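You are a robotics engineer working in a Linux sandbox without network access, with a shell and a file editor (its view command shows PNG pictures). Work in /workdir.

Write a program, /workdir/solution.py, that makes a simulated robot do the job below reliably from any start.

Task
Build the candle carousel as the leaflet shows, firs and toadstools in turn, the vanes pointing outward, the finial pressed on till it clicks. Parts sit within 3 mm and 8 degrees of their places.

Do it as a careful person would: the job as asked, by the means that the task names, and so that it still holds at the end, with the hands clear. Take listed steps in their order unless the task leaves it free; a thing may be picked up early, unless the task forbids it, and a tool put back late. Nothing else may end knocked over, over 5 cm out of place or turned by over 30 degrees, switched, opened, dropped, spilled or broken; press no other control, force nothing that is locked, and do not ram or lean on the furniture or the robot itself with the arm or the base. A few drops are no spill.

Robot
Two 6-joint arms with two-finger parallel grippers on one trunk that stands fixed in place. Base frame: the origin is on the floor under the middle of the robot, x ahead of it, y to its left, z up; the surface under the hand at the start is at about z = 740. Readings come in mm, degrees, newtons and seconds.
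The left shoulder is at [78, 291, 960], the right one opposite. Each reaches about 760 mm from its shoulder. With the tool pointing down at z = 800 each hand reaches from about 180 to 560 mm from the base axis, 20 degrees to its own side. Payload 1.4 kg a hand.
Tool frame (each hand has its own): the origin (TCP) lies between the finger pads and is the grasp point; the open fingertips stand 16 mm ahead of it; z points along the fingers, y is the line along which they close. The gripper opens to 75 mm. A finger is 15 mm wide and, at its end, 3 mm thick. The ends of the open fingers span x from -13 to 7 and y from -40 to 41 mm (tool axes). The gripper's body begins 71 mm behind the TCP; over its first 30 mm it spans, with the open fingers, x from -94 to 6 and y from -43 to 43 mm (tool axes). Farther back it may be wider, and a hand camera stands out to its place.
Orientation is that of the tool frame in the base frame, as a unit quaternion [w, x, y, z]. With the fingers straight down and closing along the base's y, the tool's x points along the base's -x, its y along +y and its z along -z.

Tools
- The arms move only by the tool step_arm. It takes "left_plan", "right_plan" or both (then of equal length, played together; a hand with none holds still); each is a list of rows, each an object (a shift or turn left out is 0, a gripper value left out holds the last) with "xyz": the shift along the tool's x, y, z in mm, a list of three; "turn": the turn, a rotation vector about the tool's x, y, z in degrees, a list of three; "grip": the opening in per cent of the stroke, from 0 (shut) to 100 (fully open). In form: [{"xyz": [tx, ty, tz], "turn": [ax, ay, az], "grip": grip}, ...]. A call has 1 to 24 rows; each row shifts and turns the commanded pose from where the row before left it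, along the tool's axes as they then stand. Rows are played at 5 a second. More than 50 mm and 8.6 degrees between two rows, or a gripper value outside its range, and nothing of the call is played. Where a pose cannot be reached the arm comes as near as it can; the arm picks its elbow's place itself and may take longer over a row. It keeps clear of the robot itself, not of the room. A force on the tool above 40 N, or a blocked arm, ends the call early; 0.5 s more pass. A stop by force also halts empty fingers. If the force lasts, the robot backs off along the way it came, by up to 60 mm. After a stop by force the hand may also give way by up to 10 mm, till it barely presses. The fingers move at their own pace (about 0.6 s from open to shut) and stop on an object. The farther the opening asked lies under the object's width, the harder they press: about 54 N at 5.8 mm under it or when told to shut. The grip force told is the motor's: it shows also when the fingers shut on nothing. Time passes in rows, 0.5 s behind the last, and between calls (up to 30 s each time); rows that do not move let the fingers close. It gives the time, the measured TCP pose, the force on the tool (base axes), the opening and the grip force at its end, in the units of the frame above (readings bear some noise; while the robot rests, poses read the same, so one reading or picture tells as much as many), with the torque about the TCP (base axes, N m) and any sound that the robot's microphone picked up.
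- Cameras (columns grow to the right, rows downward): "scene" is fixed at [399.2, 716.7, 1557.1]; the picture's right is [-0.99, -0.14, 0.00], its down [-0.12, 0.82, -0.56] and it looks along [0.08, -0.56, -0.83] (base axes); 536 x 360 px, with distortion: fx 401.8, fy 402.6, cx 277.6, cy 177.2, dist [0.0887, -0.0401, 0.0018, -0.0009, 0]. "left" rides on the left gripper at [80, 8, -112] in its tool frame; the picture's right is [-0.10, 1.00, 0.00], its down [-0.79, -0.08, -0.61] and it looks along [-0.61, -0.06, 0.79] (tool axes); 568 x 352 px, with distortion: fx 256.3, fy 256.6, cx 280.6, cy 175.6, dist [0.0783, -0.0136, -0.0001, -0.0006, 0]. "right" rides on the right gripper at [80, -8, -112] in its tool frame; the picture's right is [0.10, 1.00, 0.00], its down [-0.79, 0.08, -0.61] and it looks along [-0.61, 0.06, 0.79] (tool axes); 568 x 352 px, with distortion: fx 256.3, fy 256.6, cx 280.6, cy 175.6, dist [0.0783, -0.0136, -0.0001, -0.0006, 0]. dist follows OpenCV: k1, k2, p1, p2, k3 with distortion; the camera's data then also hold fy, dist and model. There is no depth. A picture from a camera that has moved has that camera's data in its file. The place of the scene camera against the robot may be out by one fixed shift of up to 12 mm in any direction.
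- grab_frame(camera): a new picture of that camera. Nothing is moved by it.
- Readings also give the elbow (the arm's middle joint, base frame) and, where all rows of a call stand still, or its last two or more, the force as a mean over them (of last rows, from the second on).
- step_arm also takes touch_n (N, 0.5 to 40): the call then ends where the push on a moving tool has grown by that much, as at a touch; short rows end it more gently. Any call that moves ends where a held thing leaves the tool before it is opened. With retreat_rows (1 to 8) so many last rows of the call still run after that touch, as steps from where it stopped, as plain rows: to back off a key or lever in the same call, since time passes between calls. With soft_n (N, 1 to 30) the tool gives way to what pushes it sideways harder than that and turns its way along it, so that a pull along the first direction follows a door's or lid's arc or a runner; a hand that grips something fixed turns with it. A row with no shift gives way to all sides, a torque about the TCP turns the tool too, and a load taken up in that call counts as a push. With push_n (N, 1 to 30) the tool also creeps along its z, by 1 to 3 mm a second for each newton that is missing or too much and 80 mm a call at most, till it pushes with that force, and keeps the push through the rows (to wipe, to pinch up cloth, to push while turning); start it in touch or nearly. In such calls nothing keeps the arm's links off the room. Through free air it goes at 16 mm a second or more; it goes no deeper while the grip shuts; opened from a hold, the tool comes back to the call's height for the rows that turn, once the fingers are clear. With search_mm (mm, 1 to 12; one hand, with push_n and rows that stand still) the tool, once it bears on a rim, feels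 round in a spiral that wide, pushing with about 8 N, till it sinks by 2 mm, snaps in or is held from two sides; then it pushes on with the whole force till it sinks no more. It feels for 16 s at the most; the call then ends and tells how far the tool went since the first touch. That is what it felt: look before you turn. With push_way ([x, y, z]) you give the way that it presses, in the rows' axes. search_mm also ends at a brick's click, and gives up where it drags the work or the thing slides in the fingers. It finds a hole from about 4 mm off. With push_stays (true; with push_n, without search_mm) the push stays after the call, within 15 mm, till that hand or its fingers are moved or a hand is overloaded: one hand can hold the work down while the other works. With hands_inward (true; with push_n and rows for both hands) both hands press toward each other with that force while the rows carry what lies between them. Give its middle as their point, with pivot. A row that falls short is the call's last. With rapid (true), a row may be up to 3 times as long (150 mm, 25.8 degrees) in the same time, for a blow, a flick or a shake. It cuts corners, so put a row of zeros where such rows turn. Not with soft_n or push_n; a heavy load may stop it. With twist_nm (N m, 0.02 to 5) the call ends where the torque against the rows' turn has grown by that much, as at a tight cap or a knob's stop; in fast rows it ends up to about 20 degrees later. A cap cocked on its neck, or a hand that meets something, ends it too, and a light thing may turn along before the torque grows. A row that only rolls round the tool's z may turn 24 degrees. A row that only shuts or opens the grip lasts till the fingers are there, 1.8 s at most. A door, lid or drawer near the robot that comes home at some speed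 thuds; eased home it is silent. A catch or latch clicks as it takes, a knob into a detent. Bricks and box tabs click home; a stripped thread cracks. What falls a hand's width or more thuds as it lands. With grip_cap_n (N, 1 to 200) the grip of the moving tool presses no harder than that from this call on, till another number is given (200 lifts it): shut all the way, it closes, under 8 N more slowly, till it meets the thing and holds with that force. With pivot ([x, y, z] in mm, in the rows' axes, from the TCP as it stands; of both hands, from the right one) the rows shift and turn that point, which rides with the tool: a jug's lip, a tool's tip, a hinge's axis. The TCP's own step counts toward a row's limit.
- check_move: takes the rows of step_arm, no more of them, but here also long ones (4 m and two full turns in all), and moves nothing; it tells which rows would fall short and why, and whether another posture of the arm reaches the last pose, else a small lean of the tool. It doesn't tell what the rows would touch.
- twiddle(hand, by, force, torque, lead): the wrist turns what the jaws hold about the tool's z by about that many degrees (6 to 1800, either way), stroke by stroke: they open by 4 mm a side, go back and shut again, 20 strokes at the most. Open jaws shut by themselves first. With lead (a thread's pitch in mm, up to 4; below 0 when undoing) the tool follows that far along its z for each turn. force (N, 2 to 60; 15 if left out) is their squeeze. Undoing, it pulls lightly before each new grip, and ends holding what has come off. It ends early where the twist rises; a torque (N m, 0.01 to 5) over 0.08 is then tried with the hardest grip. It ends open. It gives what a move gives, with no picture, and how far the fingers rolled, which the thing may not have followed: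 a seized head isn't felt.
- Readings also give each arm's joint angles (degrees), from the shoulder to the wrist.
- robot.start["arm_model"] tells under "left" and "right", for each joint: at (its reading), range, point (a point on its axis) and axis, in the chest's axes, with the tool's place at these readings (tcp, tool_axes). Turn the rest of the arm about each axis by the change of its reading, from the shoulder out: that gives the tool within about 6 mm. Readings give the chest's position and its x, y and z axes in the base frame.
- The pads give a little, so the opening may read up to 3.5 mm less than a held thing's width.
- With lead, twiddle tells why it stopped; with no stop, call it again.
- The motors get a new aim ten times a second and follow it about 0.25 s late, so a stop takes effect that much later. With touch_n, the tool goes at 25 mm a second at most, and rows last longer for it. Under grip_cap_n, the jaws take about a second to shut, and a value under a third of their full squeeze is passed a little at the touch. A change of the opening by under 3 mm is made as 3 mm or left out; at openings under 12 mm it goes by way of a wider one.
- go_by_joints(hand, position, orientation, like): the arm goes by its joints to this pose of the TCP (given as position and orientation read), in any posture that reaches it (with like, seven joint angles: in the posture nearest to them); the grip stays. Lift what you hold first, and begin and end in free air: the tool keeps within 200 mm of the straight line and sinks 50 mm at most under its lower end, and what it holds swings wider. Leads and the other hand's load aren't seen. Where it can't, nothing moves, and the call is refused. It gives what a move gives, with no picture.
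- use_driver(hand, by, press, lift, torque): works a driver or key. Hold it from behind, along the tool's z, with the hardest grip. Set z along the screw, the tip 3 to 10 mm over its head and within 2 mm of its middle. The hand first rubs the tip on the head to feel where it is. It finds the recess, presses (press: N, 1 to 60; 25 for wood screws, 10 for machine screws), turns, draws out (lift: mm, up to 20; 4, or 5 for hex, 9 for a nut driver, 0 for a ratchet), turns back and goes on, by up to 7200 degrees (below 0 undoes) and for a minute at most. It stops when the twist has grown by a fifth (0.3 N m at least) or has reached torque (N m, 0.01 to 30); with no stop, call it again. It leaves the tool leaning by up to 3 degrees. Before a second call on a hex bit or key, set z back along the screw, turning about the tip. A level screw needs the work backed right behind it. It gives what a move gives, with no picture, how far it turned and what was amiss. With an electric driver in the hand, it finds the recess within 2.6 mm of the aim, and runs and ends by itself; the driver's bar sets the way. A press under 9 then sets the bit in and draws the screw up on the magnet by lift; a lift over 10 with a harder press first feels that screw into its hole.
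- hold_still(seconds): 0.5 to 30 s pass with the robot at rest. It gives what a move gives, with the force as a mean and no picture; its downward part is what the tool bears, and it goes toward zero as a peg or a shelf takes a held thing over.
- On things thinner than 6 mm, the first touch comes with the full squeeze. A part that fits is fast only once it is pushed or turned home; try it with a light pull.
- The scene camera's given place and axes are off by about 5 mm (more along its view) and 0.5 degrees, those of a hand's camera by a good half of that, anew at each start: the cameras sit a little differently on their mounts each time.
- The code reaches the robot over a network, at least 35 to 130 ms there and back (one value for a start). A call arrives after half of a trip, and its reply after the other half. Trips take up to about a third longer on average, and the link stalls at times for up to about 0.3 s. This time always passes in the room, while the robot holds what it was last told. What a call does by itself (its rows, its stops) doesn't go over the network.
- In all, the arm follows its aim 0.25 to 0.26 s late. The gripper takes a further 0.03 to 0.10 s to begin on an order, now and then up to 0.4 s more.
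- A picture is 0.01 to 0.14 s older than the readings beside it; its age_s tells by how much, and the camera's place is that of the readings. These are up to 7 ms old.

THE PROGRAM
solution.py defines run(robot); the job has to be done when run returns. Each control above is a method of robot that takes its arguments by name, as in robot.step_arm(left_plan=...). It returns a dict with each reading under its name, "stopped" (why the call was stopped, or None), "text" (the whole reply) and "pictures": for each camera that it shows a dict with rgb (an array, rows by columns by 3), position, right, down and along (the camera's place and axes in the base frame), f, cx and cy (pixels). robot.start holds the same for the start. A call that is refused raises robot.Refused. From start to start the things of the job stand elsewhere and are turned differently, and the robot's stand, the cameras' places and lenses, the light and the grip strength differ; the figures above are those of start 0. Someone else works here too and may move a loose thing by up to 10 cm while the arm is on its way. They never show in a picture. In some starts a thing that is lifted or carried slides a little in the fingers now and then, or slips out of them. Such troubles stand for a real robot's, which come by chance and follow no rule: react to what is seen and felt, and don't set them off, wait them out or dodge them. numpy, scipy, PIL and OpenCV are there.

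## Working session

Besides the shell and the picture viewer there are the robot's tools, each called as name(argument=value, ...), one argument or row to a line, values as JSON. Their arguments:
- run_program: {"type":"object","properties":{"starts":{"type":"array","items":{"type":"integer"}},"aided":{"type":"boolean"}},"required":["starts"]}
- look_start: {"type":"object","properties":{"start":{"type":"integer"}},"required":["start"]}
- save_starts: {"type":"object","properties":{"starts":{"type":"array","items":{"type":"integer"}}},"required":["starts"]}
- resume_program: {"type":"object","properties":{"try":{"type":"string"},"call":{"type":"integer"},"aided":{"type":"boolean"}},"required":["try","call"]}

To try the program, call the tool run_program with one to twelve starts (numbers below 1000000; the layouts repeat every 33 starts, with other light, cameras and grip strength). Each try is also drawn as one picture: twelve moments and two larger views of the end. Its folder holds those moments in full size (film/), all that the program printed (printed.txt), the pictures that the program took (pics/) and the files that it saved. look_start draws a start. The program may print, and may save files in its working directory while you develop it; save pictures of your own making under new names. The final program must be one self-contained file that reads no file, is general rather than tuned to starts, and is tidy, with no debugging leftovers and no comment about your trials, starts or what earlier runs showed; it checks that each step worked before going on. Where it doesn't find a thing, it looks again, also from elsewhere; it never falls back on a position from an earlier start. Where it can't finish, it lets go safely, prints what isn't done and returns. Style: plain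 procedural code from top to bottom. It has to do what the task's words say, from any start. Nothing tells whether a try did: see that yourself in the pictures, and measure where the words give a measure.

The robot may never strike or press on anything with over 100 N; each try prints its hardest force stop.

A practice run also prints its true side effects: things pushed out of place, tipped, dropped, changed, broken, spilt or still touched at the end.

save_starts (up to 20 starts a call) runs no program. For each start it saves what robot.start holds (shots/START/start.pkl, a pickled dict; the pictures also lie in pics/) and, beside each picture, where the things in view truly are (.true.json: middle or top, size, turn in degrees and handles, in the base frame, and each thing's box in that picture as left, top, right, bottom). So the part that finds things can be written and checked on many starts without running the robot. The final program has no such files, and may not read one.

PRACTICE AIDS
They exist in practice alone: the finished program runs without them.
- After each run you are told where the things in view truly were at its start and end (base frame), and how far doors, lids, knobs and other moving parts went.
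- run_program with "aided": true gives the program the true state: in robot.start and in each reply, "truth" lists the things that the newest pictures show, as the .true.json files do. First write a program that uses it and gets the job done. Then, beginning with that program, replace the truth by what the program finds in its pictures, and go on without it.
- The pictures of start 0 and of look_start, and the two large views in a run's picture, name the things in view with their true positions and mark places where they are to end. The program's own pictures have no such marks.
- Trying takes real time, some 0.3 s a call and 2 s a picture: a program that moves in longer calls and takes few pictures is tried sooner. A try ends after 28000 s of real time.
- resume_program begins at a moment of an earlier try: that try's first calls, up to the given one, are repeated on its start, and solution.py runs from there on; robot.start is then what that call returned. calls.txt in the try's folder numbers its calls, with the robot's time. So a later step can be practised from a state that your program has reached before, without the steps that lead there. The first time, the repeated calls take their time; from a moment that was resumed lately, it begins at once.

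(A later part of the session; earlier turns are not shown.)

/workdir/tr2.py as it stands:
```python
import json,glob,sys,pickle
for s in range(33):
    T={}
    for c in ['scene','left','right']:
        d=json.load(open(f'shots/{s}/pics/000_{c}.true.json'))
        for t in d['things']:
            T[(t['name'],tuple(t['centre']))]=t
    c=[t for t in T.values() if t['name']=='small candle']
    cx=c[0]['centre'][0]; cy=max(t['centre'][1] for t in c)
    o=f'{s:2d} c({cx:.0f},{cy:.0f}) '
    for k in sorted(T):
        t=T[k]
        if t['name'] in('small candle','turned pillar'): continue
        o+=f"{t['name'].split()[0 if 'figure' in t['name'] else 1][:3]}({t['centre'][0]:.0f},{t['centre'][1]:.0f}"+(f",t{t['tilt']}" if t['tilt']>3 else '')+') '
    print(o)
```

```bash
cd /workdir; cat src/e_move.py src/f_look.py
```

```text
# ---------------------------------------------------------------- keeping clear of things

def thinned(points, step):
    """Fewer of a gripper's points: so far apart near the fingertips, and wider with the distance from them."""
    level = np.round(np.log2(1 + norm(points) / 30))[:, None]
    return points[np.unique(np.c_[np.round(points / step / 2 ** level), level], axis=0, return_index=True)[1]]


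FINGER_POINTS = {side: thinned(FINGERS[side].skin, 2.5) for side in (-1, 1)}
PALM_POINTS = thinned(PALM.skin, 2.5)
ARM_RADIUS = 55
STAND_POINTS = skin([block((80, 166), (-430, 430), (800, 860))], 8)
LEAFLET_POINTS = skin([np.r_[block((200, 205), (-380, 340), 0), block((350, 355), (-380, 340), 260)]], 10)


def body_points(hand, q, gap, load=None):
    """Points on a hand, its arm and its load for rows of joints, and how much room each of them needs."""
    points = np.concatenate([FINGER_POINTS[side] + side * gap / 2 * Y for side in (-1, 1)] + [PALM_POINTS])
    needs = 1.5 + norm(points) / 16
    if load is not None:
        points, needs = np.r_[points, load], np.r_[needs, np.full(len(load), 1.5)]
    foot = nudged(hand.origin, hand.errors[6:])
    elbow, end, wrist = ((foot @ link)[:, None, :3, 3] for link in links(q + hand.errors[:6])[1:4])
    forearm = elbow + (end - elbow) * np.linspace(0, 1, 7)[:, None]
    return np.concatenate([apply(tool_pose(hand, q), points), forearm, wrist], 1), np.r_[needs, [ARM_RADIUS] * 8]


def floor_height(points):
    """The height of the mat, or of the table beside it."""
    x, y = points[..., 0], points[..., 1]
    return np.where((x > MAT_X[0] - 3) & (x < MAT_X[1] + 3) & (abs(y) < MAT_Y[1] + 3), 0, TABLE_Z)


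def surroundings(job, hand, ignore=(), partner=True):
    """Search trees over what a hand must not touch, each with the extra room it needs."""
    things = [apply(world(part), part.shape.skin) for part in job.parts
              if part is not hand.held and not any(part is p for p in ignore)]
    clouds = [(np.concatenate([KIT.skin[KIT.skin[:, 2] > 1], LEAFLET_POINTS, apply(job.stand.T, STAND_POINTS), *things]), 0)]
    if partner:
        second = other(job, hand)
        points = body_points(second, second.q[None], second.gap)[0][0]
        clouds += [(points[:-8], 15), (points[-8:], ARM_RADIUS + 15)]
    return [Bag(tree=cKDTree(cloud, balanced_tree=False), extra=extra, low=cloud.min(0), high=cloud.max(0))
            for cloud, extra in clouds]


def room(around, points, needs, enough=10):
    """For each row of points the least room, up to enough, that they have beyond their needs."""
    spare = points[..., 2] - floor_height(points) - np.minimum(needs, 1 + 0.7 * needs)
    for cloud in around:
        reach = needs + cloud.extra + enough
        near = ((points > cloud.low - reach[:, None]) & (points < cloud.high + reach[:, None])).all(-1)
        for group in (near & (needs < 6), near & (needs >= 6) & (needs < 30), near & (needs >= 30)):
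            if group.any():
                column = np.nonzero(group)[1]
                distance = cloud.tree.query(points[group], distance_upper_bound=reach[column].max())[0]
                spare[group] = np.minimum(spare[group], distance - needs[column] - cloud.extra)
    return np.minimum(spare.min(-1), enough)


def load_points(hand):
    return None if hand.held is None else apply(hand.held.T, hand.held.shape.skin[::3])


def between(a, b, step):
    """Rows of joints from a to b, about so many mm apart at the hand, that start and end gently."""
    poses = links(a + np.linspace(0, 1, 9)[:, None] * (b - a))[-1]
    steps = offset(poses[:-1], poses[1:])
    length = 8 * np.maximum(norm(steps[:, :3]), 5 * norm(steps[:, 3:])).max()
    share = np.linspace(0, 1, int(1.5 * length / step) + 2)[1:, None]
    return a + share ** 2 * (3 - 2 * share) * (b - a)


# ---------------------------------------------------------------- moving

def record(job, reply):
    for hand in job.hands:
        hand.q = solve_joints(inv(hand.foot) @ read_pose(reply, hand.name))
        hand.gap, hand.force = reply[hand.name + '_finger_gap'], np.array(reply[hand.name + '_force'])
        hand.tool = node(tool_pose(hand))
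        if hand.held is not None:
            hand.held.parent = hand.tool
    return reply


def play(job, hand, path, **options):
    """Commands rows of joints. Returns whether they were all played."""
    for first in range(0, len(path), 24):
        poses = links(np.array([hand.aim, *path[first:first + 24]]))[-1]
        steps = inv(poses[:-1]) @ poses[1:]
        plan = [dict(xyz=step[:3, 3].tolist(), turn=turn_vector(step).tolist()) for step in steps]
        reply = record(job, job.robot.step_arm(**{hand.name + '_plan': plan}, **options))
        hand.aim = np.array(path[first + len(plan) - 1])
        if reply['stopped'] or 'out of reach' in reply['text']:
            hand.aim = hand.q.copy()
            return False
    return True


def route(job, hand, goal, around=None):
    """Corners of a free way from where the hand is to the goal's joints, or None."""
    around = around or surroundings(job, hand)
    load = load_points(hand)

    def spare(q):
        return room(around, *body_points(hand, q, hand.gap, load), enough=15)

    def is_free(a, b, least):
        path = between(a, b, 18)
        wanted = np.minimum(12, least[0] + 0.2 * norm(links(path)[-1][:, :3, 3] - links(hand.q)[-1][:3, 3]))
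        wanted = np.minimum(wanted, least[1] + 0.2 * norm(links(path)[-1][:, :3, 3] - links(goal)[-1][:3, 3]))
        return all((spare(path[k::4]) >= wanted[k::4] - 1).all() for k in range(min(4, len(path))))

    ends = np.array([hand.q, goal])
    least = spare(ends)
    raised = [joints_for(hand, at(0, 0, lift) @ tool_pose(hand, ends)) for lift in (50, 100, 170)]
    tucked = [ends + share * (np.c_[ends[:, 0], [REST[1:]] * 2] - ends) for share in (0.4, 1)]
    starts, finishes = ([ends[k]] + [q[k] for q in raised + tucked if joint_room(q[k]) > -2] for k in (0, 1))
    ways = [[a, b] for a in starts for b in finishes]
    ways += [[a, REST * (hand.side * share, 1, 1, 1, 1, 1), b] for a, b in ways for share in (-3, 1)]
    known = {}
    for way in sorted(ways, key=lambda way: norm(np.diff([hand.q, *way, goal], axis=0)).sum() + 5 * len(way)):
        legs = [(a, b) for a, b in zip([hand.q, *way], [*way, goal]) if norm(a - b) > 1e-6]
        for a, b in legs:
            key = a.tobytes() + b.tobytes()
            if key not in known:
                known[key] = is_free(a, b, least)
            if not known[key]:
                break
        else:
            return [b for a, b in legs]
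    return None


REST = np.array([8.0, -18, 12, 75, 0, 0])


def follow(job, hand, corners, step=36):
    path = [q for a, b in zip([hand.aim, *corners], corners) for q in between(a, b, step)]
    return play(job, hand, path)


def travel(job, hand, goal):
    corners = route(job, hand, goal)
    return corners is not None and follow(job, hand, corners)


def rest(job, hand):
    return travel(job, hand, REST * (hand.side, 1, 1, 1, 1, 1))


def set_grip(job, hand, gap, **options):
    record(job, job.robot.step_arm(**{hand.name + '_plan': [dict(grip=float(np.clip(gap / 0.75, 0, 100)))]}, **options))


LAG = np.array([0.25, 0.5, 0.45, 0.35, 0.4, 0.3])
SHAKE = np.array([0.3, 0.7, -0.5, 0.5, -0.45, 0.35])


def line_to(hand, goal, rows, pivot=(0, 0, 0)):
    """Rows of joints that take the tool straight to a pose."""
    start = tool_pose(hand)
    return joints_for(hand, nudged(start, np.linspace(0, 1, rows + 1)[1:, None] * offset(start, goal, pivot), pivot))


def glide(job, hand, goal, step=8, **options):
    """Moves straight to a pose, with each joint aimed ahead by what its friction makes it lag."""
    way = offset(tool_pose(hand), goal)
    path = line_to(hand, goal, int(max(norm(way[:3]), 4 * norm(way[3:])) / step) + 2)
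    if joint_room(path).min() < -4:
        return False
    return play(job, hand, path + LAG * np.clip((path[-1] - hand.q) / 0.15, -1, 1), **options)


def shaken(path, first, last):
    """A path with a fading tremble on it, which frees the joints from their friction."""
    return path + (np.linspace(first, last, len(path)) * (-1) ** np.arange(len(path)))[:, None] * SHAKE


# ---------------------------------------------------------------- looking

def take_picture(job, hand):
    picture = job.robot.grab_frame(camera=hand.name)['pictures'][hand.name]
    tool, second = hand.tool, other(job, hand)
    return Bag(hand=hand, tool=tool, camera=node(hand.mount, tool), rgb=picture['rgb'], likeness=None,
               image=cv2.GaussianBlur(picture['rgb'].astype(np.float32), (0, 0), 0.6),
               size=np.array(picture['rgb'].shape[1::-1]), focal=np.array([picture['f'], picture.get('fy', picture['f'])]),
               centre=np.array([picture['cx'], picture['cy']]), distortion=np.array(picture.get('dist', np.zeros(5))),
               blockers=[*gripper_nodes(hand, tool, 1.2), *gripper_nodes(second, second.tool, 3), job.stand])


def fit_mount(hand, views):
    """Finds where the camera sits on the gripper from the outlines of the fingers."""
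    tool = node(np.eye(4))
    camera = node(hand.mount, tool)
    pairs = []
    for view in views:
        fingers = [node(finger.T, tool, finger.shape) for finger in view.blockers[:2]]
        pairs += [(Bag(**{**vars(view), 'camera': camera, 'blockers': fingers, 'likeness': None}), f) for f in fingers]
    fit(pairs, [loose(camera, spread(3, 0.15))], [], (8, 5, 3, 2, 1.5))
    hand.mount = camera.T


def mat_pattern(cell):
    """The kit as seen from above: 1 for wood, -1 for the mat and 0 where either may be."""
    x, y = np.meshgrid(np.arange(-330, 331, cell), np.arange(-330, 331, cell))
    pattern = np.where((x > MAT_X[0]) & (x < MAT_X[1]) & (abs(y) < 260), -1, 0)
    wood = cKDTree(KIT.skin[KIT.skin[:, 2] > 3, :2]).query(np.dstack([x, y]), distance_upper_bound=cell)[0] < cell
    return np.where(wood, 2, pattern).astype(np.float32)


def own_gripper_mask(view):
    mask = np.zeros(view.rgb.shape[:2], np.uint8)
    for body in view.blockers[:3]:
        for solid in body.shape.solids:
            points = apply(inv(world(view.camera)) @ world(body), solid)
            if (points[:, 2] > 5).all():
                cv2.fillConvexPoly(mask, cv2.convexHull(project(view, points).astype(np.int32)), 1)
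    return cv2.dilate(mask, np.ones((7, 7), np.uint8)) > 0


def search_kit(hand, view, cell=6):
    """Finds the kit anywhere in a view, and sets the arm's origin and the view's tool pose by it."""
    red, _, blue = np.moveaxis(view.image, 2, 0)
    warmth = (red - blue) / (red + blue + 20)
    usable = ~own_gripper_mask(view) & (red + blue > 50)
    level = cv2.threshold(np.uint8(np.clip(warmth[usable], -0.2, 0.25) * 500 + 110), 0, 1, cv2.THRESH_OTSU)[0]
    woody = np.clip((warmth * 500 + 110 - level) / 25, -1, 1).astype(np.float32) * usable
    pattern = mat_pattern(cell)
    half = len(pattern) // 2
    xs, ys = np.arange(-100, 1150, cell), np.arange(-700, 800, cell)
    ground = np.dstack([*np.meshgrid(xs, ys), np.full((len(ys), len(xs)), 760)])
    best = (-np.inf,)
    for tilt in np.transpose(grid((-4, 0, 4), (-4, 0, 4))):
        tool = nudged(hand.foot @ links(hand.q)[-1], np.r_[0, 0, 0, tilt, 0])
        points = apply(inv(tool @ hand.mount), ground)
        uv = project(view, points)
        plan = sample(woody, uv) * (in_picture(view, uv) & (points[..., 2] > 50))
        for yaw in range(-39, 40, 3):
            turned = cv2.warpAffine(pattern, cv2.getRotationMatrix2D((half, half), -yaw, 1), pattern.shape)
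            _, score, _, (i, j) = cv2.minMaxLoc(cv2.matchTemplate(plan.astype(np.float32), turned, cv2.TM_CCORR))
            best = max(best, (score, tool, at(xs[i + half], ys[j + half], 749) @ spin(yaw)), key=lambda b: b[0])
    hand.origin, view.tool.T = inv(best[2]) @ hand.foot, inv(best[2]) @ best[1]


def place_stand(job):
    """Places the robot's stand by where the hands truly are when they read a pose in front of it."""
    known = [hand for hand in job.hands if hand.sightings]
    read = np.array([at(300, 250 * hand.side, 880) @ pointing(0, 10) for hand in known])
    true = np.array([tool_pose(hand, solve_joints(inv(hand.foot) @ pose)) for hand, pose in zip(known, read)])
    ahead = np.cross(true[0, :3, 3] - true[1, :3, 3], UP) if len(known) == 2 else known[0].origin[:3, 0]
    heading = spin(np.degrees(np.arctan2(ahead[1], ahead[0])))
    job.stand.T = frame(true[:, :3, 3].mean(0)) @ heading @ frame(-read[:, :3, 3].mean(0))


def look(job, hand):
    """Takes a picture and finds from the kit in it where the camera truly was."""
    view = take_picture(job, hand)
    if hand.sightings:
        slopes = error_slopes(hand, hand.q[None])[1][0]
        doubt = slopes @ hand.doubt @ slopes.T + 2 * UNEXPLAINED
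    else:
        fit_mount(hand, [view])
        view.camera.T = hand.mount
        search_kit(hand, view)
        doubt = spread(20, 3)
    widest = 5 * np.sqrt(np.trace(doubt[3:, 3:]))
    unknown = loose(view.tool, doubt)
    pairs = [(view, job.kit)] + [(view, part) for part in job.parts if part.steady]
    widths = [w for w in (12, 8, 5, 3) if w < 1.5 * widest] + [2, 1.2]
    lines, weight = fit(pairs, [unknown], [job.kit, *job.parts], widths)
    view.match, count = agreement(lines)
    view.found = view.match > 0.45 and count > 80
    if view.found:
        learn_errors(hand, view.tool.T, weight - unknown.weight)
        place_stand(job)
    else:
        view.tool.T, weight = unknown.prior, unknown.weight
    view.doubt = np.linalg.inv(weight)
    return view


def pointing(heading, pitch, roll=0):
    """The tool's orientation: straight down, pitched forward, and headed so far to the left."""
    return spin(heading) @ spin(180 - np.asarray(pitch, float), Y) @ spin(roll)


def view_poses(hand, target, distances):
    """Reachable joints from which the camera sees a target above its own fingers, and the ways it then looks."""
    heading, pitch, distance, across = grid(range(-180, 180, 12), range(-10, 71, 8), distances, (-0.4, 0, 0.4))
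    tools = pointing(heading, pitch)
    ways = (tools[:, :3, :3] @ unit(np.c_[np.full(len(across), -0.33), across, np.ones(len(across))])[..., None])[..., 0]
    tools[:, :3, 3] = target - distance[:, None] * ways - apply(tools, hand.mount[:3, 3])
    q = joints_for(hand, tools)
    good = joint_room(q) > 2
    return Bag(q=q[good], ways=ways[good], distance=distance[good], across=abs(across[good]), tools=tools[good])


def go_and_look(job, hand, poses, cost, points, ignore=()):
    """Looks from the cheapest of the poses that is free, can be reached and has the points in sight."""
    around = surroundings(job, hand)
    second = other(job, hand)
    scene = [job.kit, job.stand, *[p for p in job.parts if not any(p is i for i in ignore)],
             *gripper_nodes(second, second.tool, 3)]
    tries = 0
    for k in np.argsort(cost)[:400]:
        if in_sight(apply(poses.tools[k], hand.mount[:3, 3]), points, scene).mean() < 0.7:
            continue
        if room(around, *body_points(hand, poses.q[k][None], hand.gap, load_points(hand)), enough=15)[0] < 14:
            continue
        corners = route(job, hand, poses.q[k], around)
        if corners is not None and follow(job, hand, corners):
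            return look(job, hand)
        tries += 1
        if tries > 5:
            break
    return None


def find_kit(job, hand):
    """Looks over the table from up high until the kit is found."""
    for heading, pitch in ((-25, 20), (-10, 30), (-40, 25), (-25, 8)):
        pose = at(320, 190 * hand.side, 1000) @ pointing(heading * hand.side, pitch)
        follow(job, hand, [solve_joints(inv(hand.foot) @ pose)])
        view = look(job, hand)
        if view.found:
            return view
    return None


def survey(job, hand):
    """Views that cover this hand's half of the table from several sides."""
    views = []
    shoulder = hand.origin[:3, 3]
    for x, y, swing in ((-20, 100, -10), (90, 120, 20), (90, 350, -15), (-40, 370, 25), (-170, 350, -30),
                        (-60, 230, -45), (-170, 120, 10), (-150, 240, 45)):
        target = np.array([x, y * hand.side, 0.0])
        poses = view_poses(hand, target, (330, 370, 410))
        wanted = spin(swing * hand.side)[:3, :3] @ unit((target - shoulder) * (1, 1, 0)) * 0.6 - 0.8 * UP
        cost = angle(poses.ways, wanted) + 0.15 * poses.distance + 30 * poses.across + 99 * (poses.tools[:, 2, 3] < 200)
        views.append(go_and_look(job, hand, poses, cost, target + ring(30, 6, 35)))
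    return [view for view in views if view is not None]


def new_job(robot):
    job = Bag(robot=robot, kit=node(np.eye(4), shape=KIT), parts=[], stand=node(at(-480, -70, -749), shape=STAND, doubt=6),
              hands=[new_hand(robot.start, 'left', 1), new_hand(robot.start, 'right', -1)])
    record(job, robot.start)
    return job
```

```bash
cd /workdir; cat src/h_plan.py exp.py dev.py; cat solution.py; cat ll.sh
```

```text
# ---------------------------------------------------------------- ways to hold the parts

OPENING, BACK_OFF = 14.0, 45.0
ROUND = spin(np.arange(0, 360, 10))
SYMMETRY = dict({kind: ROUND for kind in SHAPES}, beam=spin([0, 180]), vane=spin([0]))


def gap_to(body, points):
    """About how far the nearest of the points is outside a shape."""
    points = points[norm(points - body.middle) < body.radius + 10]
    return (body.planes[..., :3] @ points.T + body.planes[..., 3:]).max(1).min(initial=10)


def suits(kind, grasp, width):
    """Whether the open gripper gets to a grasp, and closes on it, without meeting another bit of the part."""
    points = apply(inv(grasp), SHAPES[kind].skin[::2])
    folded = np.c_[points[:, 0], abs(points[:, 1]) - width / 2, points[:, 2]]
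    return (gap_to(FINGERS[1], folded) > -1.1 and gap_to(PALM, points) > 6
            and all(gap_to(FINGERS[1], folded + (0, -OPENING / 2, back)) > 2 for back in (10, 20, 35)))


def grasps_of(kind, seats):
    """The grasps that close along the y axis of the seats, from all round that axis and at several depths."""
    found = []
    for seat, width, cost, depths in seats:
        for pitch, depth in zip(*grid(range(-180, 180, 10), depths)):
            grasp = seat @ pointing(0, pitch) @ at(0, 0, -depth)
            if suits(kind, grasp, width):
                found.append(Bag(T=grasp, width=width, cost=cost + 0.5 * abs(depth - depths[0])))
    return found


def both_ways(seat, *rest):
    return [(seat, *rest), (seat @ spin(180), *rest)]


GRASP_SEATS = dict(
    turntable=[(at(0, 0, 68), 13.8, 0, (2,)), (at(0, 0, 125), 5.7, 6, (2,))],
    fir=[(at(0, 0, 19), 24.4, 0, (6, 10)), (at(0, 0, 30.5), 20.4, 8, (7,)), (at(0, 0, 10.5), 11.6, 4, (8, 11))],
    toadstool=[(at(0, 0, 29), 24.8, 0, (2, 8)), (at(0, 0, 16), 14, 0, (6, 10))],
    pillar=[(at(0, 0, 62), 15.1, 0, (2, 8)), (at(0, 0, 102), 15.9, 5, (3, 8))],
    candle=[(at(0, 0, 45), 13.8, 0, (2, 8)), (at(0, 0, 12), 13.8, 8, (2, 8))],
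    beam=[s for x in (-45, -25, 25, 45) for s in both_ways(at(x, 0, 4.5), 18, abs(x) / 12, (6, 12))]
    + [s for x in (-40, 40) for s in both_ways(at(x, 0, 4.5) @ spin(90, X), 9, 6, (5,))],
    hub=[(at(0, 0, 33), 12, 0, (7, 10)), (at(-26, 0, 18) @ spin(90, X), 12, 8, (5,)),
         (at(-26, 0, 18) @ spin(-90, X), 12, 8, (5,))],
    vane=both_ways(at(0, 0, 20.5), 11.6, 0, (7, 10))
    + [s for x in (35, 60) for s in both_ways(BLADE @ at(x, 0) @ spin(90, X), 2, 10, (6, 11))]
    + both_ways(BLADE @ at(62, 0), 36, 14, (8, 11)),
    finial=[(at(0, 0, 11), 22, 0, (5, 9))])
GRASPS = {kind: grasps_of(kind, seats) for kind, seats in GRASP_SEATS.items()}


# ---------------------------------------------------------------- choosing how to take and to set a part

def strain(q):
    """A cost for joints that are near their limits or an arm that is almost stretched."""
    return 0.4 * np.maximum(0, 14 - joint_room(q)) + 0.02 * abs(q[..., 4]) + 0.02 * abs(q[..., 5])


def best_pose(hand, tools, gap, around, lift, extra=0):
    """The best of the tool poses that the open hand can enter along its fingers and leave upward.

    Returns its cost and index; the cost is infinite if none will do.
    """
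    stations = np.stack([tools, tools @ at(0, 0, -15), at(0, 0, lift) @ tools, tools @ at(0, 0, -BACK_OFF)], 1)
    q = joints_for(hand, stations)
    costs = np.where(joint_room(q).min(1) > 0, strain(q).max(1) + extra, np.inf)
    best = np.inf, None
    for k in np.argsort(costs):
        if not costs[k] < best[0] - 0.5:
            break
        spare = room(around, *body_points(hand, q[k, :1], gap))[0]
        if spare > 0:
            spare = min(spare, room(around, *body_points(hand, q[k, 1:], gap)).min())
        cost = costs[k] + 12 / (1 + spare) - 12 / 11 if spare > 0 else np.inf
        best = min(best, (cost, k), key=lambda b: b[0])
    return best


def best_pick(hand, part, grasp, around):
    """The cost and the tool's pose on the part for the best way to take it by a grasp."""
    choices = SYMMETRY[part.kind] @ grasp.T
    cost, k = best_pose(hand, world(part) @ choices, grasp.width + OPENING, around, 30)
    return cost, None if k is None else choices[k]


def best_place(hand, kind, grasp, goals, around):
    """The cost, the goal and the part's pose there for the best way to set a part that is held by a grasp."""
    choices = [(goal, T) for goal in goals for T in world(goal) @ SYMMETRY[kind]]
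    tools = np.array([T for _, T in choices]) @ grasp.T
    cost, k = best_pose(hand, tools, grasp.width + 9, around, goals[0].lift)
    return (cost, None, None) if k is None else (cost, *choices[k])


def plan_direct(job, part, goals):
    """The best hand and grasp that take a part and set it at one of the goals without a change of hands."""
    best = Bag(cost=np.inf)
    for hand in job.hands:
        around = surroundings(job, hand, [part], partner=False)
        for grasp in sorted(GRASPS[part.kind], key=lambda g: g.cost):
            if grasp.cost < best.cost:
                cost, on_part = best_pick(hand, part, grasp, around)
                if grasp.cost + cost < best.cost:
                    cost += grasp.cost + best_place(hand, part.kind, grasp, goals, around)[0]
                    if cost < best.cost:
                        best = Bag(cost=cost, hand=hand, grasp=Bag(T=on_part, width=grasp.width))
    return best if best.cost < np.inf else None
from dev import *
import lib
LOG=open('log.txt','w') if '/runs/' in os.getcwd() else sys.stdout
def P(*a):
    print(*a,file=LOG); LOG.flush()
def begin(robot,s,replay=None,upto=None):
    R=Rec(robot,replay,upto); job=new_job(R); job.views=[]
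    for h in job.hands: follow(job,h,[REST*(h.side,1,1,1,1,1)])
    for h in job.hands:
        job.views+=[find_kit(job,h)]+survey(job,h); rest(job,h)
    job.parts=truth_parts(layout_truth(s))
    for p in job.parts:
        fit([(v,p) for v in job.views],[loose(p,spread((2,2,.5),(2,2,20 if p.kind in('turntable','hub') else 2)))],[job.kit,*job.parts],(3,2,1.2)); p.views=list(job.views); p.built=False
    return R,job
N=[0]
def save(ims,cols=None):
    N[0]+=1; show(ims,cols or len(ims),1,f'dbg{N[0]:02d}.png' if LOG is not sys.stdout else '/workdir/v/a.png')
def scene(job): return [job.kit,*job.parts]
def pick(job,hand,part,grasp,lift=40):
    set_grip(job,hand,grasp.width+OPENING)
    ok=travel(job,hand,joints_for(hand,world(part)@grasp.T@at(0,0,-BACK_OFF))); assert ok
    v=look(job,hand); T=part.T.copy()
    l,_=fit([(x,part) for x in part.views+[v]],[loose(part,spread(1,1))],scene(job),(2,1.2))
    goal=world(part)@grasp.T; glide(job,hand,goal); e=offset(tool_pose(hand),goal)
    if norm(e[:3])>1.5: glide(job,hand,goal)
    P('pick',part.kind,describe(grasp),'moved',offset(T,part.T)[:3],'err',e[:3],offset(tool_pose(hand),goal)[:3])
    set_grip(job,hand,0)
    G=inv(tool_pose(hand))@world(part); G[1,3]-=apply(G,apply(grasp.T,(0,0,0)))[1]
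    part.T,part.parent,hand.held=G,hand.tool,part; g=hand.gap
    glide(job,hand,at(0,0,lift)@tool_pose(hand),4); P('  gap',g,hand.gap,'force',hand.force)
def helper(job,hand,target,pts):
    b=other(job,hand); poses=view_poses(b,target,(190,230,280,340)); own=unit(target-apply(tool_pose(hand),hand.mount[:3,3]))
    cost=60*abs(poses.ways@own)+.2*poses.distance+20*poses.across+.5*abs(angle(poses.ways,-UP)-60)
    return go_and_look(job,b,poses,cost,pts,[hand.held])
def stereo(job,hand,fixtures=(),prior=(1.5,3),pic=None):
    part=hand.held; V=[look(job,hand),look(job,other(job,hand))]; T=part.T.copy()
    U=[loose(v.tool,v.doubt) for v in V]+[loose(part,spread(*prior),apply(inv(part.T),(0,0,0)))]+[loose(f,spread(1,(2,2,8))) for f in fixtures]
    l,W=fit([(v,b) for v in V for b in(part,*fixtures)],U,scene(job),(4,2,1.2))
    hand.fix=inv(modelled_pose(hand,hand.q,hand.errors))@hand.tool.T
    if pic is not None: save([crop(v,pic,50,400,[job.kit,part,*fixtures],scene(job)) for v in V]+[crop(v,pic,50,400) for v in V])
    return V,[round(agreement([x for x in l if x.view is v],part)[0],2) for v in V],offset(T,part.T,apply(inv(T),(0,0,0)))
def resync(job,hand,lift=0):
    T=hand.foot@links(joints_for(hand,at(0,0,lift)@tool_pose(hand)))[-1]
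    record(job,job.robot.go_by_joints(hand=hand.name,position=T[:3,3].tolist(),orientation=np.roll(Rotation.from_matrix(T[:3,:3]).as_quat(),1).tolist())); hand.aim=solve_joints(inv(hand.foot)@T)
def odd(r): return [l for l in r['text'].split('\n') if not l.startswith(('time_s','left_','right_','chest','left joints','right joints'))]
def family(job,f): return [p for p in job.parts if p.parent is f]
def find_spin(job,views,body,period):
    T=body.T.copy(); sc=[]
    for a in np.arange(0,period,4):
        body.T=T@spin(a); l,_=fit([(v,body) for v in views],[],scene(job),(2,))
        sc.append(sum(x.match[x.left==DARK].sum() for x in l))
    body.T=T@spin(4*np.argmax(sc)); return 4*np.argmax(sc),round(max(sc),1),round(np.median(sc),1)
def line_up(job,hand,goal,height,fixtures,mouths,tol=.7,extra=7):
    part=hand.held
    def wanted(up): return joints_for(hand,at(0,0,up)@world(goal)@inv(part.T))
    low,high=wanted(height),wanted(height+9)
    path=np.r_[[high],shaken(np.tile(high,(14,1)),2.8,.7),[high],high+np.array([.3,.7,1])[:,None]*(low-high)+LAG*np.clip((low-high)/.15,-1,1)]
    path+=wanted(height+extra)-low
    for i in range(7):
        play(job,hand,path); m=stereo(job,hand,fixtures,prior=(.7,1))
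        miss=apply(world(part),mouths)-apply(at(0,0,height)@world(goal),mouths); o=offset(world(goal),world(part))[3:]
        P('   try',i,m[1],'miss',miss.ravel(),'ang',o)
        if norm(miss[:,:2]).max()<tol and -1.5<miss[0,2]<2: return True
        path+=wanted(height)-hand.q
    return False
def sink(job,hand,mm,rows,shake=0):
    d=joints_for(hand,at(0,0,-mm)@tool_pose(hand))-hand.q
    path=hand.aim+np.linspace(0,1,rows+1)[1:,None]*d
    play(job,hand,shaken(path,shake,shake)); hand.aim=hand.aim
    if shake: play(job,hand,shaken(np.tile(path[-1],(8,1)),shake,0))
def install(job,kind,goals,depth,fixtures=(),mouths=[(0,0,0)],period=None,part=None,plan=None,release=True):
    t=time.time(); part=part or [p for p in job.parts if p.kind==kind and not p.built][0]; mouths=np.array(mouths,float)
    pl=plan or plan_direct(job,part,goals); h=pl.hand; rest(job,other(job,h)); pick(job,h,part,pl.grasp)
    v=look(job,h); T0=part.T.copy(); l,_=fit([(v,part)],[loose(part,spread(1.5,3),apply(inv(part.T),(0,0,0)))],scene(job),(4,2,1.2)); P('  inhand',round(agreement(l)[0],2),offset(T0,part.T,apply(inv(T0),(0,0,0))))
    c,g,T=best_place(h,kind,Bag(T=inv(part.T),width=pl.grasp.width),goals,surroundings(job,h,partner=False))
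    if g is None: c,g,T=best_place(h,kind,pl.grasp,goals,surroundings(job,h,partner=False)); P('  nominal grasp used')
    set_world(g,T)
    assert travel(job,h,joints_for(h,at(0,0,depth+22)@T@inv(part.T)))
    tgt=apply(T,mouths[0])+(depth+8)*UP
    assert helper(job,h,tgt,np.r_[tgt+ring(5,4,-5),tgt+ring(5,4,20)]) is not None
    m=stereo(job,h,fixtures,pic=tgt); P('  stereo',m[1:])
    if period: P('  spin',find_spin(job,m[0],fixtures[0],period))
    for k in range(3):
        line_up(job,h,g,depth+2,fixtures,mouths,extra=7 if k==0 else 3)
        sink(job,h,7,2); z=offset(world(g),world(part)); P('  first',z[:3],h.force)
        if z[2]<depth-1.2: break
        glide(job,h,at(0,0,8)@tool_pose(h))
    sink(job,h,z[2]+8,8,1.8); P('  second',offset(world(g),world(part))[:3],h.force,odd(job.robot.log[-1][2]))
    m=stereo(job,h,fixtures,prior=(.7,1),pic=tgt-depth*UP); P('  seated',m[1],offset(world(g),world(part)))
    if release: let_go(job,h,g,pl.grasp.width,fixtures)
    goals[:]=[x for x in goals if x is not g]; P('  time',round(time.time()-t),len(job.robot.log)); return part,h,g
def let_go(job,h,g,width,fixtures):
    part=h.held
    play(job,h,[h.q]); set_grip(job,h,width+9); W=world(part); part.parent=g.parent; set_world(part,W); h.held=None; part.built=True
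    glide(job,h,tool_pose(h)@at(0,0,-BACK_OFF),5)
    V=[look(job,x) for x in job.hands]
    l,_=fit([(v,b) for v in V for b in(part,*fixtures)],[loose(part,spread(1,2))]+[loose(f,spread(1,(2,2,8))) for f in fixtures],scene(job),(4,2,1.2)); P('  left',round(agreement(l,part)[0],2),offset(world(g),world(part)),[offset(np.eye(4),f.T) for f in fixtures])
    return V
"""Development helpers: recording, replaying, drawing."""
import pickle,glob,os,time,sys,json
import lib
from lib import *
from mont import mont
np.set_printoptions(precision=2,suppress=True,linewidth=170)
class Rec:
    """Wraps a robot (or replays a record first) and logs all calls."""
    def __init__(s,robot=None,replay=None,upto=None,out='rec.pkl'):
        s.robot=robot; s.log=[]; s.old=[]; s.t=0
        if replay:
            R=load(replay); s.start=R[0]; s.old=R[1:][:upto]
        else: s.start=robot.start
        s.f=open(out,'wb') if robot else None
        if s.f: pickle.dump(s.start,s.f)
        s.Refused=robot.Refused if robot else type('Refused',(Exception,),{})
    def __getattr__(s,name):
        def call(**kw):
            n=len(s.log)
            if n<len(s.old):
                nm,k,r=s.old[n]
                if nm!=name: raise EOFError(f'replay diverged at {n}: {nm} vs {name}')
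            elif s.robot is None: raise EOFError('end of record')
            else:
                t=time.time()
                try: r=getattr(s.robot,name)(**kw)
                except s.Refused as e: r=('refused',str(e))
                s.t+=time.time()-t
            s.log.append((name,kw,r))
            if s.f: pickle.dump(s.log[-1],s.f); s.f.flush()
            if isinstance(r,tuple): raise s.Refused(r[1])
            return r
        return call
def rundir(x):
    if isinstance(x,str) and os.path.isdir(x): return x
    D=sorted(glob.glob('/workdir/runs/*_start*'),key=lambda s:int(os.path.basename(s).split('_')[0]))
    return D[x] if x<0 else [d for d in D if int(os.path.basename(d).split('_')[0])==x][0]
def load(x=-1):
    R=[]
    with open(rundir(x)+'/rec.pkl','rb') as f:
        while True:
            try: R.append(pickle.load(f))
            except (EOFError,pickle.UnpicklingError): return R
def draw(v,bodies,scene=None,s=2,col=(0,255,255),img=None,flip=True):
    im=cv2.resize(cv2.cvtColor(v.rgb,cv2.COLOR_RGB2BGR),None,fx=s,fy=s,interpolation=cv2.INTER_CUBIC) if img is None else img
    for b in bodies:
        c=contour(v,b,bodies if scene is None else scene,3/s)
        for p in np.round((c.uv+.5)*s-.5).astype(int): im[p[1],p[0]]=col
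    return im[::-1,::-1].copy() if flip else im
def crop(v,p,r=40,size=300,bodies=(),scene=None,gain=1):
    s=size/(2*r); c=pixels(v,np.array(p,float))
    M=np.array([[-s,0,size/2+s*c[0]],[0,-s,size/2+s*c[1]]])
    im=cv2.warpAffine(cv2.cvtColor(v.rgb,cv2.COLOR_RGB2BGR),M,(size,size),flags=cv2.INTER_CUBIC); im=np.uint8(np.clip(im*float(gain),0,255))
    for b in bodies:
        for q in np.round(np.c_[contour(v,b,bodies if scene is None else scene,1).uv,np.ones(len(contour(v,b,bodies if scene is None else scene,1).uv))]@M.T).astype(int):
            if (q>=0).all() and (q<size).all(): im[q[1],q[0]]=(0,255,255)
    return im
def show(ims,cols=3,s=1,out='/workdir/v/a.png'): mont(ims,out,cols,s)
def replay_survey(x):
    R=Rec(replay=rundir(x)); job=new_job(R); V=[]
    for name,kw,r in R.old:
        if name=='step_arm': record(job,r)
        elif name=='grab_frame':
            job.robot=Bag(grab_frame=lambda camera:r); v=look(job,job.hands[kw['camera']=='right']); v.truth=r.get('truth'); V.append(v)
    return job,V
KINDS={'spindle turntable':'turntable','fir figure':'fir','toadstool figure':'toadstool','turned pillar':'pillar','top beam':'beam','small candle':'candle','fan hub':'hub','fan vane':'vane','glitter finial':'finial'}
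def kit_true(truth):
    c=sorted([t['centre'] for t in truth if t['name']=='small candle'],key=lambda c:c[1]); c=np.array(c); d=c[-1]-c[0]
    return frame((*c.mean(0)[:2],749))@spin(np.degrees(np.arctan2(-d[0],d[1])))@at(163.3,0)
def truth_parts(truth,K=None):
    K=kit_true(truth) if K is None else K; P=[]
    for t in truth:
        k=KINDS[t['name']]; sh=SHAPES[k]
        P.append(node(inv(K)@frame(t['centre'])@spin(t['yaw'])@frame(-sh.middle),shape=sh,kind=k,steady=False,tilt=t['tilt'],views=[]))
    return P
def layout_truth(s):
    T={}
    for c in ['scene','left','right']:
        for t in json.load(open(f'/workdir/shots/{s%33}/pics/000_{c}.true.json'))['things']: T[(t['name'],tuple(t['centre']))]=t
    return list(T.values())
def fake_job(s):
    st=pickle.load(open(f'/workdir/shots/{s}/start.pkl','rb')); job=new_job(Bag(start=st)); tr=layout_truth(s); K=kit_true(tr)
    job.parts=truth_parts(tr); job.stand.T=inv(K)
    for h in job.hands: h.origin=inv(K)@h.foot; h.q=h.aim=REST*(h.side,1,1,1,1,1)
    return job
def describe(g): 
    z=g.T[:3,2]; return f'at{apply(g.T,(0,0,0))} w{g.width} tilt{angle(z,-UP):.0f}'
def motions(x):
    """(hand, aims of the rows, reading before, reading after) of each step_arm call"""
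    R=load(x); job=new_job(Bag(start=R[0])); aim={h.name:links(h.q)[-1] for h in job.hands}; out=[]
    for name,kw,r in R[1:]:
        if name!='step_arm' or isinstance(r,tuple): continue
        for h in job.hands:
            if h.name+'_plan' in kw:
                P=[aim[h.name]]
                for row in kw[h.name+'_plan']: P.append(P[-1]@frame(row.get('xyz',(0,0,0)))@turn(row.get('turn',(0,0,0))))
                aim[h.name]=P[-1]; q=h.q; record(job,r); out.append((h.name,solve_joints(np.array(P)),q,h.q))
    return out
import sys; sys.path.insert(0,'/workdir')
from exp import *
def run(robot):
    R=Rec(robot); job=new_job(R); h=job.hands[0]; follow(job,job.hands[1],[REST*(-1,1,1,1,1,1)])
    rng=np.random.default_rng(1)
    for T in(at(-45,0,140)@pointing(-30,50),at(-100,30,110)@pointing(-10,15),at(100,20,170)@pointing(-50,55)):
        follow(job,h,[joints_for(h,T)]); P('pose',h.q)
        def paths(T):
            low,high=joints_for(h,T),joints_for(h,at(0,0,9)@T); ff=LAG*np.clip((low-high)/.15,-1,1)
            d=joints_for(h,at(0,0,14)@T)-low; yaw=joints_for(h,nudged(T,np.array([0,0,0,0,0,4.])))-low
            run=d+yaw; run=np.sign(run)*np.maximum(abs(run),1.3)
            k=np.arange(18)
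            return dict(v1=np.r_[[high],shaken(np.tile(high,(14,1)),2.8,.7),[high],high+np.array([.3,.7,1])[:,None]*(low-high)+ff],
              v2=np.r_[[high],shaken(np.tile(high,(18,1)),4.2,1),[high],high+np.array([.3,.7,1])[:,None]*(low-high)+ff],
              v3=low+np.array([.6,1.2,1.2,1.2,1,.8,.6,.4,.2,0,-.2])[:,None]*run,
              v4=low+np.array([.6,1.2,1.2,1.2,.6,0,-.2])[:,None]*run,
              v5=shaken(low+np.r_[1,1,np.linspace(1,0,14)**2,np.zeros(8)][:,None]*(high-low),3.6,.9))
        for name in paths(T):
            E=[]
            for i in range(7):
                G=frame(rng.uniform(-2.5,2.5,3))@T; play(job,h,paths(G)[name]); E.append(offset(G,tool_pose(h))[:3])
            u=unit((T[:3,3]-h.origin[:3,3])*(1,1,0)); E=np.array(E)[1:]@np.array([u,np.cross(UP,u),UP]).T
            P(name,E.mean(0),E.std(0,ddof=1))
#!/bin/bash
# prints the log of the last run and makes a montage of its debug pictures
d=$(ls -d /workdir/runs/*_start* | sort | tail -1); echo $d; sed 's/np.float64//g; s/array//g' $d/log.txt | tail -n ${1:-200}
python3 - <<EOG
import glob,sys; sys.path.insert(0,'/workdir')
from mont import mont
f=sorted(glob.glob('$d/dbg*.png'))${2:-}
if f: mont(f,'/workdir/v/a.png',1,1)
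EOG
```

```bash
cd /workdir; python3 tr2.py | head -80; ls runs
```

```text
 0 c(274,141) hub(227,-124) van(372,-89,t27) van(440,-134) van(551,-79) fir(281,404) fir(421,462) tur(552,271) toa(235,29) toa(285,304) bea(309,460) 
 1 c(374,91) hub(305,-150,t28) van(474,-184) van(540,-184) van(663,-152,t31) fir(439,227) fir(532,383) tur(640,201) toa(343,240) toa(445,295) bea(389,281) 
 2 c(224,241) hub(227,14) van(324,-34) van(390,-34) van(456,-34) fir(295,536) fir(350,458) tur(476,369) toa(197,517) toa(277,463) bea(264,577,t33) 
 3 c(324,241) hub(314,-11) van(424,-34) van(490,-34) van(590,20,t42) fir(305,381) fir(424,512) tur(607,421) toa(475,480) toa(597,507) bea(306,493) 
 4 c(374,91) hub(325,-146) van(474,-184) van(540,-184) van(633,-165,t22) fir(415,471,t99) fir(581,439) tur(628,204) toa(339,143) toa(433,315) bea(389,281) 
 5 c(424,91) hub(381,-165) van(524,-184) van(590,-184) van(664,-144,t30) fir(492,247) fir(538,410) tur(624,216) toa(377,113) toa(582,326) bea(439,281) 
 6 c(374,91) hub(347,-176) van(493,-199,t71) van(540,-184) van(606,-184) fir(475,423) fir(507,320) tur(624,221) toa(316,320) toa(438,288,t75) bea(367,330) 
 7 c(274,241) hub(251,16) van(374,-34) van(467,6,t71) van(552,-30,t28) fir(336,506) fir(410,485) tur(474,366) toa(331,443) toa(562,436) bea(289,431) 
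 8 c(374,241) hub(372,11) van(474,-34) van(540,-34) van(645,23,t44) fir(371,385) fir(523,508) tur(574,366) toa(350,292) toa(427,420) bea(365,520) 
 9 c(324,191) hub(334,-74) van(286,32,t71) van(424,-84) van(548,-105,t71) fir(443,394) fir(459,465) tur(583,312) toa(296,308) toa(373,402) bea(339,381) 
10 c(374,241) hub(341,-7) van(478,1,t25) van(540,-34) van(674,-65,t72) fir(370,399) fir(462,601) tur(612,354) toa(326,236) toa(474,458) bea(396,546) 
11 c(324,141) hub(310,-92) van(421,-141,t33) van(490,-134) van(647,-78,t155) fir(379,299) fir(384,446) tur(614,258) toa(301,270) toa(470,326) bea(339,331) 
12 c(374,91) hub(297,-178,t39) van(450,-170,t71) van(540,-184) van(606,-184) fir(350,294) fir(474,398) tur(611,205) toa(340,353) toa(421,501,t75) bea(389,281) 
13 c(274,141) hub(284,-140) van(374,-134) van(440,-134) van(527,-88,t90) fir(336,367) fir(479,465) tur(520,273) toa(234,205) toa(443,517) bea(289,331) 
14 c(324,141) hub(294,-133) van(424,-134) van(493,-151,t71) van(556,-134) fir(351,519,t99) fir(398,441) tur(659,408,t29) toa(290,322) toa(460,303) bea(339,331) 
15 c(274,141) hub(268,-99) van(207,23,t109) van(440,-134) van(561,-91,t44) fir(467,517) fir(513,479) tur(499,246) toa(214,298) toa(267,391) bea(317,308) 
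16 c(374,41) hub(355,-205) van(335,-74,t71) van(480,-251,t71) van(669,-235,t106) fir(374,345) fir(431,311) tur(574,166) toa(523,241) toa(664,218) bea(367,251) 
17 c(324,91) hub(254,-168,t28) van(435,-178,t37) van(490,-184) van(582,-146,t70) fir(471,405) fir(486,297) tur(524,216) toa(278,129) toa(352,433) bea(368,243) 
18 c(374,141) hub(376,-98) van(474,-134) van(540,-134) van(662,-129,t71) fir(533,486) fir(534,273) tur(644,261) toa(370,418) toa(440,262) bea(360,303) 
19 c(274,191) hub(250,-20) van(374,-84) van(440,-84) van(570,-55,t68) fir(408,386) fir(417,555) tur(535,323) toa(244,312) toa(331,434) bea(289,381) 
20 c(324,141) hub(308,-126) van(421,-100,t26) van(490,-134) van(556,-134) fir(377,361,t99) fir(440,463) tur(642,225,t29) toa(284,85) toa(476,361) bea(301,284) 
21 c(374,41) hub(398,-239) van(474,-234) van(540,-234) van(672,-233,t70) fir(430,214) fir(450,331) tur(574,166) toa(325,-11) toa(443,262) bea(363,332) 
22 c(274,191) hub(292,-53) van(374,-84) van(446,-51,t26) van(558,-68,t36) fir(262,359) fir(504,525) tur(544,322) toa(280,403) toa(535,416) bea(279,489) 
23 c(374,141) hub(372,-143) van(474,-134) van(540,-134) van(665,-82,t70) fir(436,404) fir(527,304) tur(641,264) toa(340,320) toa(437,277) bea(389,331) 
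24 c(424,141) hub(384,-115) van(524,-134) van(601,-85,t9) van(691,-132,t32) fir(403,420) fir(482,409) tur(679,267) toa(388,284) toa(568,292) bea(444,356) 
25 c(324,91) hub(298,-165) van(490,-184) van(556,-184) van(619,-147,t71) fir(392,431) fir(399,255) tur(576,204) toa(282,135) toa(488,310) bea(300,367) 
26 c(374,191) hub(384,-74) van(474,-84) van(531,-39,t72) van(606,-84) fir(411,380) fir(485,496) tur(636,387,t20) toa(341,392) toa(417,461) bea(366,340) 
27 c(274,141) hub(257,-123) van(374,-134) van(440,-134) van(599,-99,t155) fir(413,379) fir(523,453) tur(474,266) toa(234,-15) toa(328,385) bea(289,331) 
28 c(374,141) hub(345,-97) van(458,-149,t71) van(540,-134) van(664,-98,t44) fir(523,362) fir(615,475) tur(658,341) toa(332,254) toa(505,315) bea(387,401) 
29 c(324,41) hub(313,-211) van(424,-234) van(490,-234) van(607,-236,t82) fir(456,339) fir(467,250) tur(550,146) toa(283,86) toa(395,198) bea(325,324) 
30 c(324,191) hub(334,-74) van(424,-84) van(490,-84) van(565,-12,t71) fir(424,354) fir(541,537) tur(567,302) toa(283,354) toa(390,424) bea(339,381) 
31 c(363,116) hub(382,-131) van(518,-132) van(582,-119) van(649,-120,t50) fir(402,467,t122) fir(443,310) tur(658,291) toa(339,42) toa(439,377) bea(346,275) 
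32 c(424,91) hub(397,-162) van(509,-162,t28) van(590,-184) van(681,-188,t37) fir(526,398) fir(661,290) tur(687,380,t20) toa(354,86,t76) toa(483,258) bea(412,232) 
002_start1
004_start0
005_start2
006_start2
007_start27
008_start27
009_start27
010_start27
011_start2
011_start5
012_start27
013_start27
014_start27
015_start27
015_start38
```

View /workdir/start0/pics/000_scene.png

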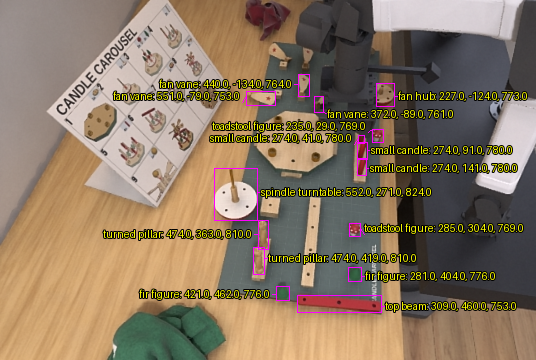

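```bash
cd /workdir; ls v | head -100; ls runs/014_start27; cat runs/014_start27/log.txt; cat runs/014_start27/printed.txt | tail -20
```

```text
a.png
b.png
med_left.png
med_right.png
calls.txt
dbg01.png
dbg02.png
film
film.png
log.txt
pics
printed.txt
rec.pkl
solution.py
pick turntable at[-0.   -1.53 69.29] w13.8 tilt50 moved [-0.05 -0.07  0.19] err [-0.34  1.36 -0.36] [-0.34  1.36 -0.36]
  gap 12.7 12.7 force [ 0.4 -0.1 -2.4]
  inhand 0.75 [-0.33 -0.18  0.46 -0.39 -0.18  0.4 ]
  stereo ([np.float64(0.74), np.float64(0.83)], array([-0.01, -0.02,  0.04, -0.53,  0.01, -0.58]))
   try 0 [np.float64(0.74), np.float64(0.75)] miss [-4.25  1.81  2.43] ang [0.79 0.78 0.03]
   try 1 [np.float64(0.74), np.float64(0.76)] miss [-2.49 -0.05 -0.89] ang [ 0.01  0.37 -0.2 ]
   try 2 [np.float64(0.73), np.float64(0.75)] miss [ 2.33 -0.35  1.23] ang [-0.16 -0.28  0.15]
   try 3 [np.float64(0.74), np.float64(0.76)] miss [-0.05  0.87  0.15] ang [-0.11  0.01 -0.1 ]
   try 4 [np.float64(0.73), np.float64(0.73)] miss [-0.59 -0.58 -0.45] ang [ 0.12  0.2  -0.27]
   try 5 [np.float64(0.73), np.float64(0.76)] miss [ 0.28  0.55 -1.4 ] ang [-0.05 -0.13  0.2 ]
  first [ 0.15  0.39 13.57] [ 0.1 -1.1  0.4]
  second [ 1.15 -0.44 -2.23] [-3.   1.2  4.6] []
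  seated [np.float64(0.75), np.float64(0.76)] [ 0.4  -0.16 -1.66 -0.06 -0.01 -0.11]
  left 0.8 [ 0.49 -0.16 -1.7  -0.02 -0.18 -0.08] []
  time 32 81
(np.int64(52), np.float64(57.4), np.float64(3.2))
[  0.46  -0.14   7.82   0.1   -0.16 -69.61]
pick fir at[ 0. -0. 29.] w24.4 tilt0 moved [ 0.32  0.09 -0.15] err [-0.25  0.32 -1.78] [-0.24  0.31 -1.59]
  gap 22.9 22.9 force [-2.3 -0.8 -1. ]
  inhand 0.65 [ 0.95 -1.18 -3.37 -4.36  0.65 -0.2 ]
Traceback (most recent call last):
  File "solution.py", line 9, in run
    for i in range(2): install(job,k,goals,7.5,[tt])
                       ~~~~~~~^^^^^^^^^^^^^^^^^^^^^^
  File "/workdir/exp.py", line 78, in install
    assert travel(job,h,joints_for(h,at(0,0,depth+22)@T@inv(part.T)))
           ~~~~~~^^^^^^^^^^^^^^^^^^^^^^^^^^^^^^^^^^^^^^^^^^^^^^^^^^^^
AssertionError
```

```bash
cd /workdir; cat runs/014_start27/solution.py; cat runs/014_start27/calls.txt | tail -25; ls runs/00{2,4,5,6,7}*/pics | head -80
```

```text
import sys; sys.path.insert(0,'/workdir')
from exp import *
def run(robot):
    R,job=begin(robot,27)
    tt,h,g=install(job,'turntable',[node(at(0,0,9.5),lift=30)],20)
    V=[look(job,x) for x in job.hands]; P(find_spin(job,V,tt,90)); fit([(v,tt) for v in V],[loose(tt,spread(1,(2,2,8)))],scene(job)); P(offset(np.eye(4),tt.T))
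    for k,a in(('fir',0),('toadstool',90)):
        goals=[node(spin(a+b)@at(33,0,26.3),tt,lift=20) for b in(0,180)]
        for i in range(2): install(job,k,goals,7.5,[tt])
    goals=[node(T@at(0,0,4.7),lift=25) for T in PILLAR_HOLES]
    for i in range(2): install(job,'pillar',goals,13)
    goals=[node(frame(c+[0,0,18]),lift=25) for c in CUPS]
    for i in range(4): install(job,'candle',goals,11.7)
69 113.0 s step_arm
70 113.0 s grab_frame
71 113.1 s grab_frame
72 114.2 s step_arm
73 116.3 s step_arm
74 118.5 s step_arm
75 118.6 s grab_frame
76 118.7 s grab_frame
77 119.6 s step_arm
78 120.6 s step_arm
79 123.1 s step_arm
80 123.2 s grab_frame
81 123.3 s grab_frame
82 123.4 s grab_frame
83 123.5 s grab_frame
84 131.8 s step_arm
85 132.7 s step_arm
86 138.2 s step_arm
87 139.2 s step_arm
88 139.3 s grab_frame
89 141.5 s step_arm
90 142.5 s step_arm
91 143.4 s step_arm
92 146.4 s step_arm
93 146.5 s grab_frame
runs/002_start1/pics:
000_left.json
000_left.png
000_right.json
000_right.png
000_scene.json
000_scene.png

runs/004_start0/pics:
000_left.json
000_left.png
000_right.json
000_right.png
000_scene.json
000_scene.png
002_right.json
002_right.png
004_left.json
004_left.png
006_left.json
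006_left.png
009_left.json
009_left.png
011_left.json
011_left.png
013_left.json
013_left.png
015_left.json
015_left.png
018_left.json
018_left.png
020_left.json
020_left.png
022_right.json
022_right.png
024_right.json
024_right.png
027_right.json
027_right.png
029_right.json
029_right.png

runs/005_start2/pics:
000_left.json
000_left.png
000_right.json
000_right.png
000_scene.json
000_scene.png
005_left.json
005_left.png
007_left.json
007_left.png
009_left.json
009_left.png
011_left.json
011_left.png
013_left.json
013_left.png
016_left.json
016_left.png
018_left.json
018_left.png

runs/006_start2/pics:
000_left.json
000_left.png
000_right.json
000_right.png
000_scene.json
000_scene.png
005_left.json
005_left.png
007_left.json
007_left.png
009_left.json
009_left.png
011_left.json
011_left.png
014_left.json
```

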